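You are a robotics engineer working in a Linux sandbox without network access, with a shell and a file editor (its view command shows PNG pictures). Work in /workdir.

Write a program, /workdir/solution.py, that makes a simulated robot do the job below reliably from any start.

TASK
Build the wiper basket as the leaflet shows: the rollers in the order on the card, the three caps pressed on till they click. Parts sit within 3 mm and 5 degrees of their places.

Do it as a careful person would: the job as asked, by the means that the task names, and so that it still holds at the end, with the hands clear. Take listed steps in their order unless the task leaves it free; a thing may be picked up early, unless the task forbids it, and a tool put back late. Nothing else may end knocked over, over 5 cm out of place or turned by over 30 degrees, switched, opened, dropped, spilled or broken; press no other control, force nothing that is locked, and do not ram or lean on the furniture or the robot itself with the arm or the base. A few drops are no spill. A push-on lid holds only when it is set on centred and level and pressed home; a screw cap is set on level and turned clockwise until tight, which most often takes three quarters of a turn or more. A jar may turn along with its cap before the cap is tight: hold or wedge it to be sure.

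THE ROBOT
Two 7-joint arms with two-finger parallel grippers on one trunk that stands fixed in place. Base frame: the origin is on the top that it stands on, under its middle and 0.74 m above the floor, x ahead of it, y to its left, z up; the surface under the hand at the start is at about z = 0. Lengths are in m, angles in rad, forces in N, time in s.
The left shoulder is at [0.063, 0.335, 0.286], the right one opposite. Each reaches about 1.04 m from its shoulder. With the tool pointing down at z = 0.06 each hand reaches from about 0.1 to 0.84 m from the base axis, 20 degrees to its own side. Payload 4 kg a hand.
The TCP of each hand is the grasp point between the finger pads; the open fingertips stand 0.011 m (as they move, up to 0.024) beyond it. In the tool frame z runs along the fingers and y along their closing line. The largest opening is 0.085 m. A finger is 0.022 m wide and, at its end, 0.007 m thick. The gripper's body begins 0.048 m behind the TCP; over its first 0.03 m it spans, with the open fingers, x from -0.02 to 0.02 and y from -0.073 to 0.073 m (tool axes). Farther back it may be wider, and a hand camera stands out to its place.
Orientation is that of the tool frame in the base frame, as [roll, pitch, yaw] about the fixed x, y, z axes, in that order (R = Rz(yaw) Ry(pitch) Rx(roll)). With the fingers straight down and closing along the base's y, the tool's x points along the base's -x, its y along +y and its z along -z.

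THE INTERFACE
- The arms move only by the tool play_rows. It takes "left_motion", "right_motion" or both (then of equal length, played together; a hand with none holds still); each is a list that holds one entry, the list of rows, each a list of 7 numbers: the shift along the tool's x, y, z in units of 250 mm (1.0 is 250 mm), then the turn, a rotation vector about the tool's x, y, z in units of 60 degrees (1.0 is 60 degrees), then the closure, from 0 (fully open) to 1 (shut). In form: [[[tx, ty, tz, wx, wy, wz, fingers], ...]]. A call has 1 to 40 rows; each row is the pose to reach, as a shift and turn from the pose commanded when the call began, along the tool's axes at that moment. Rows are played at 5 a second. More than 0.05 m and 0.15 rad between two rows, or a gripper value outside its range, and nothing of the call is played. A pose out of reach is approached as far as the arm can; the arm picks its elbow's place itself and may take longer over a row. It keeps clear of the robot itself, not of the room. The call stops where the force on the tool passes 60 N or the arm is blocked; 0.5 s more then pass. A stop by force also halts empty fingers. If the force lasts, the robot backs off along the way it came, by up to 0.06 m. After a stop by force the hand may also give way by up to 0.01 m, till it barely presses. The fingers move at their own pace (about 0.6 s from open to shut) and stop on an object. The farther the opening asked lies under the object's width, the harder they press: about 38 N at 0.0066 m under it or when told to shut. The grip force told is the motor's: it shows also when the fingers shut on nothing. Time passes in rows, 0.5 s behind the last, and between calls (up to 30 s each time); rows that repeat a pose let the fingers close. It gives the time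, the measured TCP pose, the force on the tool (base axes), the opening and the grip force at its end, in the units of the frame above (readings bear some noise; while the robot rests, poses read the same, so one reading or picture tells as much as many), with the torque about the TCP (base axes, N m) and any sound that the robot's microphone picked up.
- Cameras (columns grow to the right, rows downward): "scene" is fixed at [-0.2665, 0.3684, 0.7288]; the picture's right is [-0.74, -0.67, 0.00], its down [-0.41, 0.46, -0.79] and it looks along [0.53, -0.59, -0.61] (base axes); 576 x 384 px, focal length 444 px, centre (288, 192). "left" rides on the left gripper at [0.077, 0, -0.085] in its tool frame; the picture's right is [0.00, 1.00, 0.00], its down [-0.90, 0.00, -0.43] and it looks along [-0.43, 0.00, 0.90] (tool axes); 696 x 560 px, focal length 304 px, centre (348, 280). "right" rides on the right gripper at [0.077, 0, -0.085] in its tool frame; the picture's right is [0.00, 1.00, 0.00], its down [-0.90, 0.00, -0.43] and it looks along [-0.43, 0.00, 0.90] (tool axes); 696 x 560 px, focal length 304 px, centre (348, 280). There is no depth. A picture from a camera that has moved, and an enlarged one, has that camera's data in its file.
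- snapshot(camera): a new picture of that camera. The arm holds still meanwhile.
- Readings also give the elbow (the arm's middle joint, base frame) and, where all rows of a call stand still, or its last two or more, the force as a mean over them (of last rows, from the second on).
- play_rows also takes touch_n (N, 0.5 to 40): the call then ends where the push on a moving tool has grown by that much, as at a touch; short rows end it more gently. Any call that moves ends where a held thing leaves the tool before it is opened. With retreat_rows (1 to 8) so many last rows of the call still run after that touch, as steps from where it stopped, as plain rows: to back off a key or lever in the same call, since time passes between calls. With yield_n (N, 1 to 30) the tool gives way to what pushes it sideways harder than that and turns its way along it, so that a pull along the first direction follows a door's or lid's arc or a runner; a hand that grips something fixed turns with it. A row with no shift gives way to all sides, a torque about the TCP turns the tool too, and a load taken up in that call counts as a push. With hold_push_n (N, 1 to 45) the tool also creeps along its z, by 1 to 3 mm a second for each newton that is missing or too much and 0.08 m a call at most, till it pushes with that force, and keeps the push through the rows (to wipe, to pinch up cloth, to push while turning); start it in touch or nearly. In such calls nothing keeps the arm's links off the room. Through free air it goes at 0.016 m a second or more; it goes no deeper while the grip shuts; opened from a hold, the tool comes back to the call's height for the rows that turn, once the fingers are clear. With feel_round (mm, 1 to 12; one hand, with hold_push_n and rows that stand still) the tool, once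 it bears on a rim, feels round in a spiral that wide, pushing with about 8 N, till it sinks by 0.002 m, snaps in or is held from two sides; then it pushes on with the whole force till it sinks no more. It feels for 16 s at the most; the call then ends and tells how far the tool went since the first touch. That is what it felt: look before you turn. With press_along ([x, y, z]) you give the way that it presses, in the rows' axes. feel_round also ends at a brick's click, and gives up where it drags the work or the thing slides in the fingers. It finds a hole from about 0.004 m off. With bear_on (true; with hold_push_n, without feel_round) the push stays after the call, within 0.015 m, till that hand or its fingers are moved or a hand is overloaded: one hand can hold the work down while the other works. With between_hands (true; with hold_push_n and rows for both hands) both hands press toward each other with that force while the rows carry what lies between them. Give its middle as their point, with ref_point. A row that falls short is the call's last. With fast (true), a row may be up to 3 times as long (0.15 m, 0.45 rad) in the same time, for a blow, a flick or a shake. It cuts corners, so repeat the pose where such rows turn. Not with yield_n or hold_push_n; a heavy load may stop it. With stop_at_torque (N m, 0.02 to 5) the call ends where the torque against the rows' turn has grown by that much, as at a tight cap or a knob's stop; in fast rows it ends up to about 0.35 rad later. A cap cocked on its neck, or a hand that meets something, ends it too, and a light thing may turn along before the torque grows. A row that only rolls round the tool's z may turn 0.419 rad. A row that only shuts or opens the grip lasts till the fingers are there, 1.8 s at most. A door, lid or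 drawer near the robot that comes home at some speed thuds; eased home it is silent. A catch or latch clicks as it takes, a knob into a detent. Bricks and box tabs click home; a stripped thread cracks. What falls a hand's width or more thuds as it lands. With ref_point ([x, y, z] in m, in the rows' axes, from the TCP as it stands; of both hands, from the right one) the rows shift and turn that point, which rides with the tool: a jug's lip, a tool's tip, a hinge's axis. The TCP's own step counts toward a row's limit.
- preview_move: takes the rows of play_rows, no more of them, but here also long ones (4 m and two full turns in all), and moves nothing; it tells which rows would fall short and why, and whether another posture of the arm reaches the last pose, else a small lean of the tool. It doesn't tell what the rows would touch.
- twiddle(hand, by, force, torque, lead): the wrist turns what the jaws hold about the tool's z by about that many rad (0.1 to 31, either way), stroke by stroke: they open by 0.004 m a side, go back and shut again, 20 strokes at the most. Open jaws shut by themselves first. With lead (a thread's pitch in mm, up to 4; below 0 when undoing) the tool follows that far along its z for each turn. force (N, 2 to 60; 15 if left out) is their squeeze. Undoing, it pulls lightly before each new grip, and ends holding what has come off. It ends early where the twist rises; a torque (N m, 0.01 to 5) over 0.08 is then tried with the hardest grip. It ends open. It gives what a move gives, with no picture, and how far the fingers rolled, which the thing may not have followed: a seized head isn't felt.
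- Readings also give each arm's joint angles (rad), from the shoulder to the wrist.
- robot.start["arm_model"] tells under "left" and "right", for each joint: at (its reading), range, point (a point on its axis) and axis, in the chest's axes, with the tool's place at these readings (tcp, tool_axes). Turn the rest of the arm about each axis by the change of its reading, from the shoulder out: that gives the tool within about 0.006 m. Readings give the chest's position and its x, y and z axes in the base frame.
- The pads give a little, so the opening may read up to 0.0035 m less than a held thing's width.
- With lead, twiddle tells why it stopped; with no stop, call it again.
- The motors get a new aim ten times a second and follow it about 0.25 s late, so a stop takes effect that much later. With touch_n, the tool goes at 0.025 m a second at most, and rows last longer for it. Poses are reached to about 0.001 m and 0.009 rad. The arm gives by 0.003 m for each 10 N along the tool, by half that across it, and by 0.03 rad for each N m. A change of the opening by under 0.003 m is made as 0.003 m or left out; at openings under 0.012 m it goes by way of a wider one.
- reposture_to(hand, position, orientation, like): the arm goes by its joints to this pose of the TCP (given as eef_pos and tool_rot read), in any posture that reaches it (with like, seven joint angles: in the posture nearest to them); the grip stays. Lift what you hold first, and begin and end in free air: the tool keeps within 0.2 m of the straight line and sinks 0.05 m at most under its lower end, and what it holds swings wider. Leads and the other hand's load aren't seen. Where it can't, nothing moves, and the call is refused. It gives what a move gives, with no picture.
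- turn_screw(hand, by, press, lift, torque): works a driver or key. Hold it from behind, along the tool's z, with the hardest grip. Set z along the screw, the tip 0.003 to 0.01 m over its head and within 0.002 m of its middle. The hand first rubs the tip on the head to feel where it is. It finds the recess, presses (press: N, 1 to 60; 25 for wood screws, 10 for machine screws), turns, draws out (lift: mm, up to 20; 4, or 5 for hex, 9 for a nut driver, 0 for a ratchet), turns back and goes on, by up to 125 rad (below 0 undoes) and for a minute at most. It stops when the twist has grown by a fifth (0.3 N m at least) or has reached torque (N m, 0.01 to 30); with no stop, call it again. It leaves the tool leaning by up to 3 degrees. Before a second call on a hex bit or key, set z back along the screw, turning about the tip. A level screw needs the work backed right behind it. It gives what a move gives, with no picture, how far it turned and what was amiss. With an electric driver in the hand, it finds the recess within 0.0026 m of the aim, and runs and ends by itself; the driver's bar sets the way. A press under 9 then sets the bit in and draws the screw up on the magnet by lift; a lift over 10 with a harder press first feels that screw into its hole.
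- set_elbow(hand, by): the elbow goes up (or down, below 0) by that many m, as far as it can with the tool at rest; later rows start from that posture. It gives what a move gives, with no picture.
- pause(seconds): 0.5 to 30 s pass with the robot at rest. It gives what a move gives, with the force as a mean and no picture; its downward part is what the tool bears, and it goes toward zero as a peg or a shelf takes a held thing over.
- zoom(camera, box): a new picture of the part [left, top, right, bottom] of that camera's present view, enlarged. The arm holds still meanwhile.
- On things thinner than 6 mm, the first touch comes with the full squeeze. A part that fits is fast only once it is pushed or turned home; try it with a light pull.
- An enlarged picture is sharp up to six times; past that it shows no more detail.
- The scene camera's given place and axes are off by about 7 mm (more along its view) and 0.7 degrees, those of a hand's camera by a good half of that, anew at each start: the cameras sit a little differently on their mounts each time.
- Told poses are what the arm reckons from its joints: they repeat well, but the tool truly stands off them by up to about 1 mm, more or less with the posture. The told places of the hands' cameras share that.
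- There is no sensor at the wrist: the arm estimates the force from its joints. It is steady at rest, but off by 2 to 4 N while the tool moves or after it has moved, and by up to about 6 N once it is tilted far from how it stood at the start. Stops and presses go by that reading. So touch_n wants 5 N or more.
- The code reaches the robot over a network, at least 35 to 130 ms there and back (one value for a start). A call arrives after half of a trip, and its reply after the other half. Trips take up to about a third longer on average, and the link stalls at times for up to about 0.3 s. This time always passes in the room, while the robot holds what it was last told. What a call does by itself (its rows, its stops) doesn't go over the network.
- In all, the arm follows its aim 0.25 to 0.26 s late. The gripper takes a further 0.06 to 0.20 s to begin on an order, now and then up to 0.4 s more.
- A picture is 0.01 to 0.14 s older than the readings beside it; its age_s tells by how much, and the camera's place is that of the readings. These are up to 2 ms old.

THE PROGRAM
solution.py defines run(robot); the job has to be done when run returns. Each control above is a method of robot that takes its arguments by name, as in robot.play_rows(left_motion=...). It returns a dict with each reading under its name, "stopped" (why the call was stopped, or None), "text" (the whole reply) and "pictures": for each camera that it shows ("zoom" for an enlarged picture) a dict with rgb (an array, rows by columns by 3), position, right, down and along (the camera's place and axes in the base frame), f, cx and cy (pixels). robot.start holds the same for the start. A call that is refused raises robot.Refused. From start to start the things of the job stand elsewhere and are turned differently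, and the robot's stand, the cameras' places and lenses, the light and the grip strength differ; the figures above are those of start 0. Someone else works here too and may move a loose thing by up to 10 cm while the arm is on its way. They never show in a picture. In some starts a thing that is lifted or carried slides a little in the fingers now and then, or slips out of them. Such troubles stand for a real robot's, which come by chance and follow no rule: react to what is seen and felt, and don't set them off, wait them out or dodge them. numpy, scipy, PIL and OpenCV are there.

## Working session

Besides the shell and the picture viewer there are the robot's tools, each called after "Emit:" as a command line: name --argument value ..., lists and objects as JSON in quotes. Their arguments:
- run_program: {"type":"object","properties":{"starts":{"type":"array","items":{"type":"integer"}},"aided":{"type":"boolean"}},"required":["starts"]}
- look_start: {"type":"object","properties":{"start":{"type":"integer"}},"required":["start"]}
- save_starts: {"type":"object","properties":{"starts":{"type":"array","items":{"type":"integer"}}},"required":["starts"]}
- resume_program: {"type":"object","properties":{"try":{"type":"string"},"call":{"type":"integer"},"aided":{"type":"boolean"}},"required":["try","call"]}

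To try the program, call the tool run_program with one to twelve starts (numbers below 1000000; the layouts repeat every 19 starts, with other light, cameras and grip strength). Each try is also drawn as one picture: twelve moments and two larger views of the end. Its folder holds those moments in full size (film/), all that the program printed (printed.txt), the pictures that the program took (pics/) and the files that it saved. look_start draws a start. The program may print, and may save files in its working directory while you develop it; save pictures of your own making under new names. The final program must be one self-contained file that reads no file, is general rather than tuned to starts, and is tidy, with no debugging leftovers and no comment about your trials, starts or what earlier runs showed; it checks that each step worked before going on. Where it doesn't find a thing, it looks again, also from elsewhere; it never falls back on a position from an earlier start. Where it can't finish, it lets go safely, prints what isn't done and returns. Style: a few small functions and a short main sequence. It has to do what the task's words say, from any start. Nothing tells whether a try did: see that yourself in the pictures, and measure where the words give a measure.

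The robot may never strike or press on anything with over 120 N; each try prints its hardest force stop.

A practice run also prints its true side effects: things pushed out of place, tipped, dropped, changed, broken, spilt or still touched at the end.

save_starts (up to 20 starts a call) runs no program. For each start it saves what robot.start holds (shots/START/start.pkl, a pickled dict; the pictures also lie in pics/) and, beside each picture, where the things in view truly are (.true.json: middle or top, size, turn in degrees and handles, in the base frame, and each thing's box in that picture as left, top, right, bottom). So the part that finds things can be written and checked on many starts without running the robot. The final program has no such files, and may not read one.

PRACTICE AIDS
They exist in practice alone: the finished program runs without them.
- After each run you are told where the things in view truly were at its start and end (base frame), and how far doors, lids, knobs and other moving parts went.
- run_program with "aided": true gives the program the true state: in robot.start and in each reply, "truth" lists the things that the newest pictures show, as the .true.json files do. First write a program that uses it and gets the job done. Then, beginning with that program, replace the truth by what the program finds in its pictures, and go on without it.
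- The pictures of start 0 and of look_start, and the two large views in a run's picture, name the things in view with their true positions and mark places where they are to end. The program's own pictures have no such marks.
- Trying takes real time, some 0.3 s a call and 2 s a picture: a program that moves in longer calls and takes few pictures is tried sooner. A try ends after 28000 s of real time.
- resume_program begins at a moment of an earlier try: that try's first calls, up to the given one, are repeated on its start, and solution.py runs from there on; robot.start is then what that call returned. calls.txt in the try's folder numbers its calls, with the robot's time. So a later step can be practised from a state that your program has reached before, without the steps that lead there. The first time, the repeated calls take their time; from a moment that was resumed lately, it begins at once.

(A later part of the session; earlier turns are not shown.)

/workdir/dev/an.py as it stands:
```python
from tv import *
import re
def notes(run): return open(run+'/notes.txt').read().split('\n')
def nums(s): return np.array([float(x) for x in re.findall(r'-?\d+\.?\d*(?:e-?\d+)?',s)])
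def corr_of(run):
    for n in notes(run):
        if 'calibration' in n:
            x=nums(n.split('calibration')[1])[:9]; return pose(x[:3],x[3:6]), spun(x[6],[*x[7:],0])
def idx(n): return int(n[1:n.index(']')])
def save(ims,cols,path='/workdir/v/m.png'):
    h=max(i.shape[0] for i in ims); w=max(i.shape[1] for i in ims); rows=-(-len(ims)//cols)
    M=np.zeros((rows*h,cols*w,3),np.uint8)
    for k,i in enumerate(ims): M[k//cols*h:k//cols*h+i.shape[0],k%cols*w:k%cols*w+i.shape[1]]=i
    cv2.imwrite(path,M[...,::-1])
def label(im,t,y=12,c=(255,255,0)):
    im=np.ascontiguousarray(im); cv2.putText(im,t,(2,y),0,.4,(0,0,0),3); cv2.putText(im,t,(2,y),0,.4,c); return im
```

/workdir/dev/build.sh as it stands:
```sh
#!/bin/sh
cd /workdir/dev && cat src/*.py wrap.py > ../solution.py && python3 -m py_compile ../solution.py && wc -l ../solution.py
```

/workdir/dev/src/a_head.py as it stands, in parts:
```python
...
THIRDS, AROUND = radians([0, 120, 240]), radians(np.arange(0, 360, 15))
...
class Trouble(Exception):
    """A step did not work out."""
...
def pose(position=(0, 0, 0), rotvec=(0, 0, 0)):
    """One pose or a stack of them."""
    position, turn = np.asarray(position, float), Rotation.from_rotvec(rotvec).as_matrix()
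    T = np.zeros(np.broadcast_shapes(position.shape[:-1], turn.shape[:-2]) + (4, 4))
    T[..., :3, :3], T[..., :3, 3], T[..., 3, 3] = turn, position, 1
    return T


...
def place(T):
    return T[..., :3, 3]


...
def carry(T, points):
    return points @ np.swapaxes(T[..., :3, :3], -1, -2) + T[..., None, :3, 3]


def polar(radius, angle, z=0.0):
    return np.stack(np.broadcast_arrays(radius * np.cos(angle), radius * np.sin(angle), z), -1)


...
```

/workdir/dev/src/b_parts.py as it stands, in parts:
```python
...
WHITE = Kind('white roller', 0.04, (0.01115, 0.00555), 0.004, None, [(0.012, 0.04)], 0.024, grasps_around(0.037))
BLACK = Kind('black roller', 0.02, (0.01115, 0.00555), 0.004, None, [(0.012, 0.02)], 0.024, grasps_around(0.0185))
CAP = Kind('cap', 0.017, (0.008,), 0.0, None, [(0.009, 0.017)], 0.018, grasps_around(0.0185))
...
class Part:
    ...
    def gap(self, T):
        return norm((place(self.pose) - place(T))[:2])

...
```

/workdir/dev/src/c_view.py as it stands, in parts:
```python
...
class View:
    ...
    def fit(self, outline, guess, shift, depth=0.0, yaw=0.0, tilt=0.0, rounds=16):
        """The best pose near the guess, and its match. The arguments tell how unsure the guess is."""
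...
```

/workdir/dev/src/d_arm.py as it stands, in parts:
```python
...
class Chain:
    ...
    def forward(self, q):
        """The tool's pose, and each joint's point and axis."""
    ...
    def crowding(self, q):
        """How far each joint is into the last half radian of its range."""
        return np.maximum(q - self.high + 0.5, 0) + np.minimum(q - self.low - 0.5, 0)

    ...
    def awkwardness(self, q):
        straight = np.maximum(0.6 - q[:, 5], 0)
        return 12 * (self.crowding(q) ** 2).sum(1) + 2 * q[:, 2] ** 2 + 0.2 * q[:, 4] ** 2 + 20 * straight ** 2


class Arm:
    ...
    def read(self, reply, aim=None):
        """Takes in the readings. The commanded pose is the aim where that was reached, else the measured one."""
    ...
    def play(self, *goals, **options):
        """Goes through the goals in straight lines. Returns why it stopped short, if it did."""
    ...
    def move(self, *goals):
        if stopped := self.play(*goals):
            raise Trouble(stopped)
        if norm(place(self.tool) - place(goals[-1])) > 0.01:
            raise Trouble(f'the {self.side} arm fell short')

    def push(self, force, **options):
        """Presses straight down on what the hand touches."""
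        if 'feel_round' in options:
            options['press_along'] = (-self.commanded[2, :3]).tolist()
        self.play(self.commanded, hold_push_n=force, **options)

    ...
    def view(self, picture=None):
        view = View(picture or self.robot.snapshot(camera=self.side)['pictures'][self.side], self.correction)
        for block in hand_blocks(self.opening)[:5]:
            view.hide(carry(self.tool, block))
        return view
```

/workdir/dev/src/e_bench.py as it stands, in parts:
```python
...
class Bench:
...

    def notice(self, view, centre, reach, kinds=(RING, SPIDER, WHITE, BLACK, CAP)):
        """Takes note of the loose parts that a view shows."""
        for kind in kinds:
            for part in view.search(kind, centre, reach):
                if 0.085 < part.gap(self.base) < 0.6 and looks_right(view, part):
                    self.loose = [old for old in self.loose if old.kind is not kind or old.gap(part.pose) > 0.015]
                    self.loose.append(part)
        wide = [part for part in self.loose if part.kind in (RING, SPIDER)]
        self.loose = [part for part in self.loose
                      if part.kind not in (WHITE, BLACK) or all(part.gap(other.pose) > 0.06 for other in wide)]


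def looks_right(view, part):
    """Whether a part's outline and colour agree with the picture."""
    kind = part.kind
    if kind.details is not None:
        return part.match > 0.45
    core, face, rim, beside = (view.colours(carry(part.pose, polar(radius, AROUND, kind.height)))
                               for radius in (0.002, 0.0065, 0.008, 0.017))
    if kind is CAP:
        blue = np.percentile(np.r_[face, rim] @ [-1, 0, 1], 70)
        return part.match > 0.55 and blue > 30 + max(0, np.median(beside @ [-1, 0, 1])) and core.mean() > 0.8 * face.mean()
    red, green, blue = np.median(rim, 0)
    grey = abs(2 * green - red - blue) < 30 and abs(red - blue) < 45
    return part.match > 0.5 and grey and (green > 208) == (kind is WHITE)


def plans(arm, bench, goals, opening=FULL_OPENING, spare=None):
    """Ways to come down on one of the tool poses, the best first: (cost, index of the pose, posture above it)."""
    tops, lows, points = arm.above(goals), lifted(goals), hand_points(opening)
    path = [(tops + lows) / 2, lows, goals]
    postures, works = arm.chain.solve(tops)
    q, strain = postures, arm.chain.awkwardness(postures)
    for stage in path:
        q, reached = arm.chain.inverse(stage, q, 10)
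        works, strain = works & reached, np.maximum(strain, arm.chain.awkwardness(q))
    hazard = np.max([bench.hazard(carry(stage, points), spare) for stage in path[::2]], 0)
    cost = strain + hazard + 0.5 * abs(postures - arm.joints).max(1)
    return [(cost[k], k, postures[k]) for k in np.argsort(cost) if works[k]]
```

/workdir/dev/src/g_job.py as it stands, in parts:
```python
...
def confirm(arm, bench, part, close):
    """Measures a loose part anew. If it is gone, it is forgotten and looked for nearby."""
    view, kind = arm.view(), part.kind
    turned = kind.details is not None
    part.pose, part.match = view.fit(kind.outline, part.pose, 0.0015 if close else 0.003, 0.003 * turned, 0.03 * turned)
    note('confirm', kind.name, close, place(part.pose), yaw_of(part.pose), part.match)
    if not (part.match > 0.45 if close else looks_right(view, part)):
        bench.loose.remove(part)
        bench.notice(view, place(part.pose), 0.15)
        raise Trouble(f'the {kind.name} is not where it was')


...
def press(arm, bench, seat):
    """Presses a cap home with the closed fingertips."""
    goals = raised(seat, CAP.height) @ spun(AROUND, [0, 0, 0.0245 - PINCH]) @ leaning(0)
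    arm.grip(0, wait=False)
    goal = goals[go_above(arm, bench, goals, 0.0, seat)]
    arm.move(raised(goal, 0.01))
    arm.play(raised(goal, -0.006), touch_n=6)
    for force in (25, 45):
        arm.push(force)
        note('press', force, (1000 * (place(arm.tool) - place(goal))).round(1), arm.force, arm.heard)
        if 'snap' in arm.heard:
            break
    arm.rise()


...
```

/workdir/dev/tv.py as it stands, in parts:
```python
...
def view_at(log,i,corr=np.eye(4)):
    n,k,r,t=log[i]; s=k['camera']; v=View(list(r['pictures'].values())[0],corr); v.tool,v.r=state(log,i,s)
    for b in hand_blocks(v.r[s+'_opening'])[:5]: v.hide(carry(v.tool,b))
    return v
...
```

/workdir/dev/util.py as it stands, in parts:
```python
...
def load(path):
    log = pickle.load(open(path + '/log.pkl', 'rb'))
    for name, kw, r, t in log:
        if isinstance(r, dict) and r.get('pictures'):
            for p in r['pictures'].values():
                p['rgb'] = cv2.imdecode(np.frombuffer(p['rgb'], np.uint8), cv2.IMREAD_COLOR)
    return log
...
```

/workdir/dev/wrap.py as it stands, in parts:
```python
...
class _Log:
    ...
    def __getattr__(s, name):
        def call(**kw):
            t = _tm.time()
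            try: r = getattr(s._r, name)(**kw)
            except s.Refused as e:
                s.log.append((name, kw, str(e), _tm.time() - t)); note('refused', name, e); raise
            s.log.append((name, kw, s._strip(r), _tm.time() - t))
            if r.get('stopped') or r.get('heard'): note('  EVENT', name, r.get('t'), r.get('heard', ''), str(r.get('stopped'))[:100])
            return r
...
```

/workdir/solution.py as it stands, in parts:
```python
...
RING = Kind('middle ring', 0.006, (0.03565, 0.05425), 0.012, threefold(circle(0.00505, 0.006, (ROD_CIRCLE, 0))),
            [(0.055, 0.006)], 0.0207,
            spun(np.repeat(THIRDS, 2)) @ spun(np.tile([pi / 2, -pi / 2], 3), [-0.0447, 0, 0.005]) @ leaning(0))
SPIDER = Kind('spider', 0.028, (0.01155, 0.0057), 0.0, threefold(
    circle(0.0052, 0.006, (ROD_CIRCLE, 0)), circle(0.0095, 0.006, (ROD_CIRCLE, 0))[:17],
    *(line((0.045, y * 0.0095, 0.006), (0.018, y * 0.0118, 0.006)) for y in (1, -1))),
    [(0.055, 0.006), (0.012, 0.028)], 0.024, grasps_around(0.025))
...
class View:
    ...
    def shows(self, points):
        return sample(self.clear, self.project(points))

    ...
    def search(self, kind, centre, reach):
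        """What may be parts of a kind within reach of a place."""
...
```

View /workdir/v/m.png

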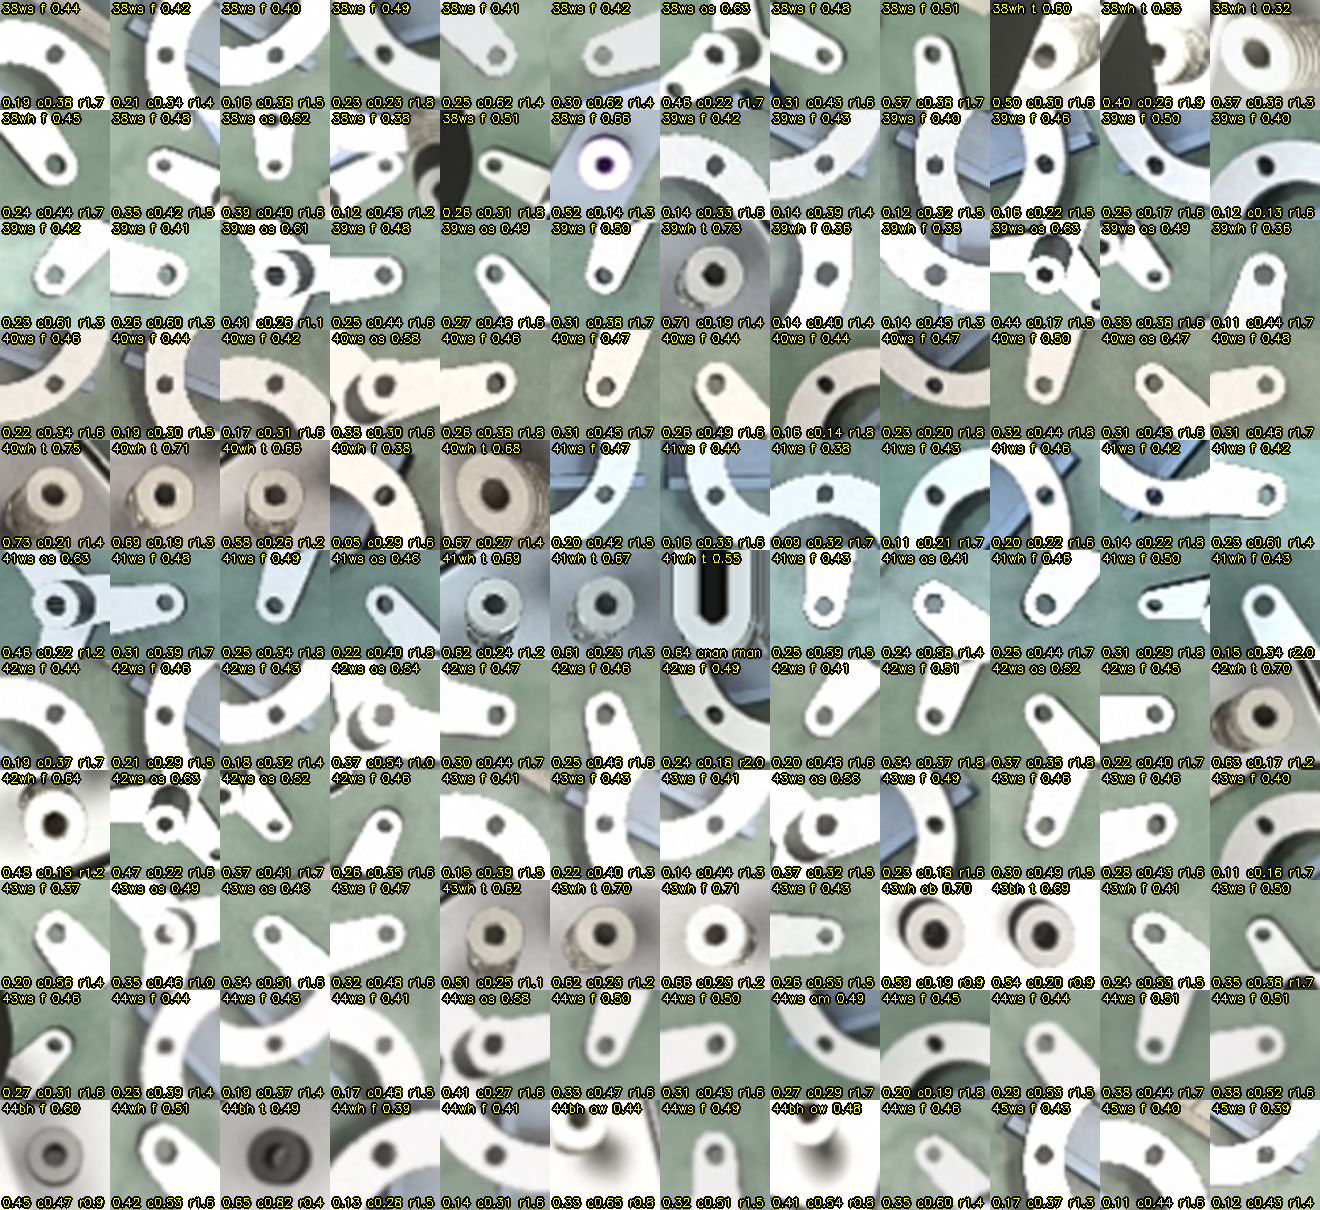

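```bash
cd /workdir/dev; python - <<'EOF'
import re
def sub(f,a,b):
    s=open(f).read(); assert s.count(a)==1,(f,a,s.count(a)); open(f,'w').write(s.replace(a,b))
s=open('src/e_bench.py').read()
a=s.index('def looks_right'); b=s.index('def plans')
s=s[:a]+'''def looks_right(view, part):
    """Whether a part's outline and colour agree with the picture."""
    kind = part.kind
    if kind.details is not None:
        return part.match > 0.55
    core, face, beside = (view.colours(carry(part.pose, polar(radius, AROUND, kind.height))) + 1
                          for radius in (0.002, 0.0075, 0.017))
    if kind is CAP:
        blue = np.percentile(face @ [-1, 0, 1], 70) - max(0, np.median(beside @ [-1, 0, 1]))
        return part.match > 0.55 and blue > 30 and core.mean() > 0.8 * face.mean()
    even = np.percentile(face.mean(1), 15) > 0.8 * np.percentile(face.mean(1), 85)
    core, face, beside = np.median([core, face, beside], 1)
    contrast = face.mean() / beside.mean()
    white = contrast > 0.95 and (face[1] > 208 or is_grey(beside))
    if not (even and is_grey(face) and white == (kind is WHITE)):
        return False
    if white:        # on a bright tray only the bore has an edge
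        return core.mean() < 0.62 * face.mean() and part.match > (0.35 if contrast < 1.15 else 0.55)
    return part.match > 0.47


def is_grey(colour):
    red, green, blue = colour
    return abs(2 * green - red - blue) < 0.08 * green and abs(red - blue) < 0.18 * green


'''+s[b:]
open('src/e_bench.py','w').write(s)
sub('src/e_bench.py','part.gap(other.pose) > 0.06 for','part.gap(other.pose) > 0.065 for')
sub('src/d_arm.py','''        if stopped := self.play(*goals):
            raise Trouble(stopped)
        if norm(place(self.tool) - place(goals[-1])) > 0.01:
            raise Trouble(f'the {self.side} arm fell short')
''','''        for path in (goals, goals[-1:]):
            if stopped := self.play(*path):
                raise Trouble(stopped)
            if norm(place(self.tool) - place(goals[-1])) < 0.006:
                return
        raise Trouble(f'the {self.side} arm fell short')
''')
sub('src/d_arm.py','''        straight = np.maximum(0.6 - q[:, 5], 0)
        return 12 * (self.crowding(q) ** 2).sum(1) + 2 * q[:, 2] ** 2 + 0.2 * q[:, 4] ** 2 + 20 * straight ** 2
''','''        """A cost for joints near their ends, a straight wrist, and a wrist near the other arm."""
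        wrist = self.forward(q)[1][:, 5]
        near = np.maximum(0.28 - norm((wrist - self.foot * [1, -1, 0])[:, :2], axis=1), 0)
        straight = np.maximum(0.6 - q[:, 5], 0)
        return (12 * (self.crowding(q) ** 2).sum(1) + 2 * q[:, 2] ** 2 + 0.2 * q[:, 4] ** 2
                + 20 * straight ** 2 + 1000 * near ** 2)
''')
sub('src/g_job.py',"part.match > 0.45 if close else","part.match > 0.33 if close else")
sub('src/g_job.py','''    for force in (25, 45):
        arm.push(force)
''','''    for force in (30, 45, 45):
        arm.push(force)
''')
sub('wrap.py',"""if r.get('stopped') or r.get('heard'): note""","""if (r.get('stopped') and 'as much as was asked' not in r['stopped']) or r.get('heard'): note""")
EOF
cat > ds4.py <<'EOF'
from an import *
from collections import Counter
D=pickle.load(open('ds.pkl','rb'))
class V:
    def __init__(s,d): s.d=d; s.k=iter((0,3,5))
    def colours(s,p): return s.d['cols'][next(s.k)]
K={k.name:k for k in (WHITE,BLACK,CAP)}
ok=lambda d: bool(looks_right(V(d),Part(K[d['kind']],pose(d['pos']),d['match'])))
R=[d for d in D if (d['mode']=='survey' or d['off']<25)]
print(sorted(Counter((d['kind'][0],d['mode'][0],d['lab'],ok(d)) for d in R if ok(d) or d['lab']=='true').items()))
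bad=[d for d in R if ok(d)!=(d['lab']=='true') and d['lab']!='other:s']
seen=set(); ims=[]
for d in bad:
    key=(d['s'],d['kind'],*np.round(d['pos'][:2]/0.03))
    if key in seen: continue
    seen.add(key)
    ims.append(label(cv2.resize(d['im'],(110,110)),f"{d['s']}{d['kind'][0]}{d['mode'][0]} {d['lab'][:1]}{d['lab'][6:]} {d['match']:.2f}"))
print(len(ims)); save(ims[:72],12)
EOF
python ds4.py; ./build.sh
```

```text
[(('b', 'h', 'false', True), 6), (('b', 'h', 'other:w', True), 4), (('b', 'h', 'true', True), 263), (('b', 's', 'false', True), 7), (('b', 's', 'other:s', True), 4), (('b', 's', 'other:w', True), 2), (('b', 's', 'true', False), 1), (('b', 's', 'true', True), 210), (('c', 'h', 'false', True), 18), (('c', 'h', 'other:c', True), 2), (('c', 'h', 'true', True), 24), (('c', 's', 'false', True), 75), (('c', 's', 'true', False), 4), (('c', 's', 'true', True), 111), (('w', 'h', 'false', True), 4), (('w', 'h', 'other:s', True), 30), (('w', 'h', 'true', False), 10), (('w', 'h', 'true', True), 363), (('w', 's', 'false', True), 13), (('w', 's', 'other:s', True), 53), (('w', 's', 'true', False), 9), (('w', 's', 'true', True), 154)]
47
855 ../solution.py
```

View /workdir/v/m.png

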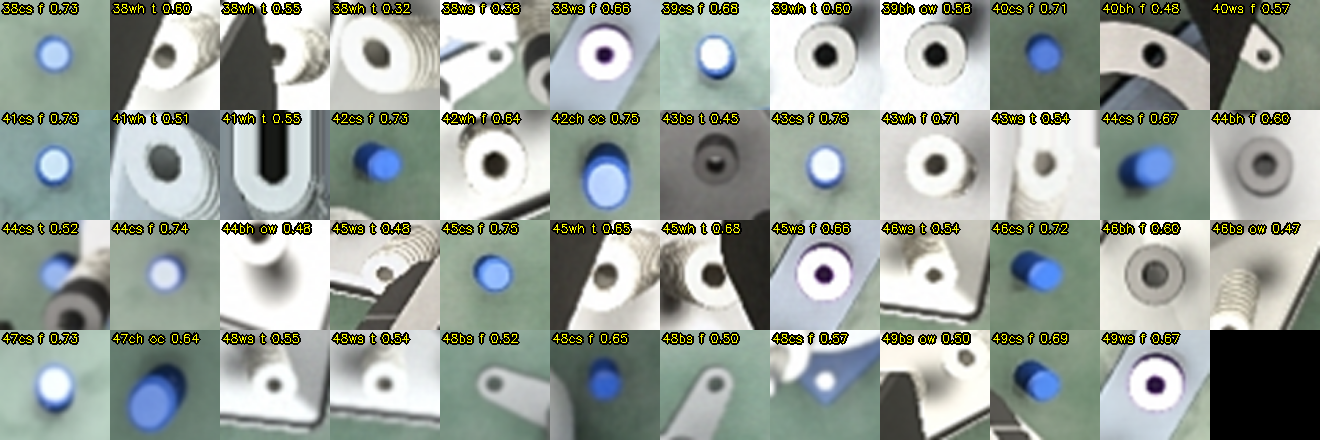

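```bash
cd /workdir/dev; cat > a5.py <<'EOF'
from an import *
def f(run):
    log=load(run); corr,base=corr_of(run); out=[]
    for n in notes(run):
        if 'confirm' in n and 'roller' in n:
            v=view_at(log,idx(n),corr); x=nums(n.split('[',2)[2]); k,o=(WHITE,BLACK) if 'white' in n else (BLACK,WHITE)
            if x[-1]<.3: continue
            T,m=v.fit(k.outline,pose(x[:3]),0.001,0.012)
            out.append((k is WHITE,'True' in n,x[-1],v.fit(o.outline,pose(x[:3]),0.002)[1],m,1000*(T[2,3]-.004)))
    return out
from multiprocessing import Pool
cv2.setNumThreads(1)
R=np.array(sum(Pool(2).map(f,sorted(glob.glob('../runs/008_start*'))),[]),float)
for w in (1,0):
    for c in (1,0):
        r=R[(R[:,0]==w)&(R[:,1]==c)]; print('white',w,'close',c,len(r)); print(np.percentile(np.c_[r[:,2:],r[:,2]-r[:,3]],[0,5,50,95,100],axis=0).round(2))
EOF
python a5.py
```

```text
white 1 close 1 64
[[ 0.44  0.41  0.44 -8.09  0.  ]
 [ 0.51  0.43  0.52 -7.07  0.02]
 [ 0.58  0.49  0.61 -1.72  0.1 ]
 [ 0.69  0.53  0.7  11.6   0.19]
 [ 0.72  0.54  0.72 14.07  0.2 ]]
white 1 close 0 138
[[  0.37   0.4    0.41 -31.48  -0.08]
 [  0.43   0.44   0.46 -27.14  -0.07]
 [  0.5    0.55   0.56 -18.12  -0.03]
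 [  0.76   0.74   0.77  30.79   0.05]
 [  0.79   0.77   0.79  35.03   0.08]]
white 0 close 1 67
[[ 0.43  0.39  0.5   1.96 -0.06]
 [ 0.46  0.43  0.54  4.79 -0.04]
 [ 0.61  0.6   0.69 11.57  0.01]
 [ 0.66  0.66  0.74 13.37  0.12]
 [ 0.68  0.69  0.77 14.97  0.16]]
white 0 close 0 68
[[ 0.49  0.5   0.53 -3.83 -0.13]
 [ 0.56  0.6   0.6   1.31 -0.1 ]
 [ 0.64  0.67  0.68 23.67 -0.03]
 [ 0.7   0.74  0.75 34.97  0.02]
 [ 0.72  0.78  0.78 37.56  0.03]]
```

```bash
cd /workdir/dev; cat > ed.py <<'EOF'
def sub(f,a,b):
    s=open(f).read(); assert s.count(a)==1,(f,a,s.count(a)); open(f,'w').write(s.replace(a,b))
def span(f,a,b,new):
    s=open(f).read(); i=s.index(a); j=s.index(b,i) if b else len(s); open(f,'w').write(s[:i]+new+s[j:])
EOF
python - <<'EOF'
from ed import *
span('src/e_bench.py','    def notice','def is_grey','''    def notice(self, view, centre, reach, kinds=(RING, SPIDER, WHITE, BLACK, CAP)):
        """Takes note of the loose parts that a view shows."""
        for kind in kinds:
            for part in view.search(kind, centre, reach):
                if 0.085 < part.gap(self.base) < 0.6 and appearance(view, part) is kind:
                    self.loose = [old for old in self.loose if old.kind is not kind or old.gap(part.pose) > 0.015]
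                    if kind.details is not None or all(old.gap(part.pose) > 0.018 for old in self.loose):
                        self.loose.append(part)
        wide = [part for part in self.loose if part.kind in (RING, SPIDER)]
        self.loose = [part for part in self.loose
                      if part.kind not in (WHITE, BLACK) or all(part.gap(other.pose) > 0.065 for other in wide)]


def appearance(view, part):
    """The kind that a supposed part looks like by its outline and colour, if any."""
    kind = part.kind
    if kind.details is not None:
        return kind if part.match > 0.55 else None
    core, face, beside = (view.colours(carry(part.pose, polar(radius, AROUND, kind.height))) + 1
                          for radius in (0.002, 0.0075, 0.017))
    if kind is CAP:
        blue = np.percentile(face @ [-1, 0, 1], 70) - max(0, np.median(beside @ [-1, 0, 1]))
        return CAP if part.match > 0.55 and blue > 30 and core.mean() > 0.8 * face.mean() else None
    even = np.percentile(face.mean(1), 15) > 0.8 * np.percentile(face.mean(1), 85)
    core, face, beside = np.median([core, face, beside], 1)
    contrast = face.mean() / beside.mean()
    if not (even and is_grey(face)):
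        return None
    if contrast < 0.95 or not (face[1] > 208 or is_grey(beside)):
        return BLACK if part.match > 0.47 else None
    least = 0.35 if contrast < 1.15 else 0.55        # on a bright tray only the bore has an edge
    return WHITE if part.match > least and core.mean() < 0.62 * face.mean() else None


''')
sub('src/g_job.py','else looks_right(view, part)','else appearance(view, part)')
sub('src/g_job.py','bench.notice(view, place(part.pose), 0.15)','bench.notice(view, place(part.pose), 0.15, [kind])')
EOF
./build.sh; grep -n looks_right ../solution.py; python -c "import ast;ast.parse(open('../solution.py').read())"
```

```text
856 ../solution.py
```

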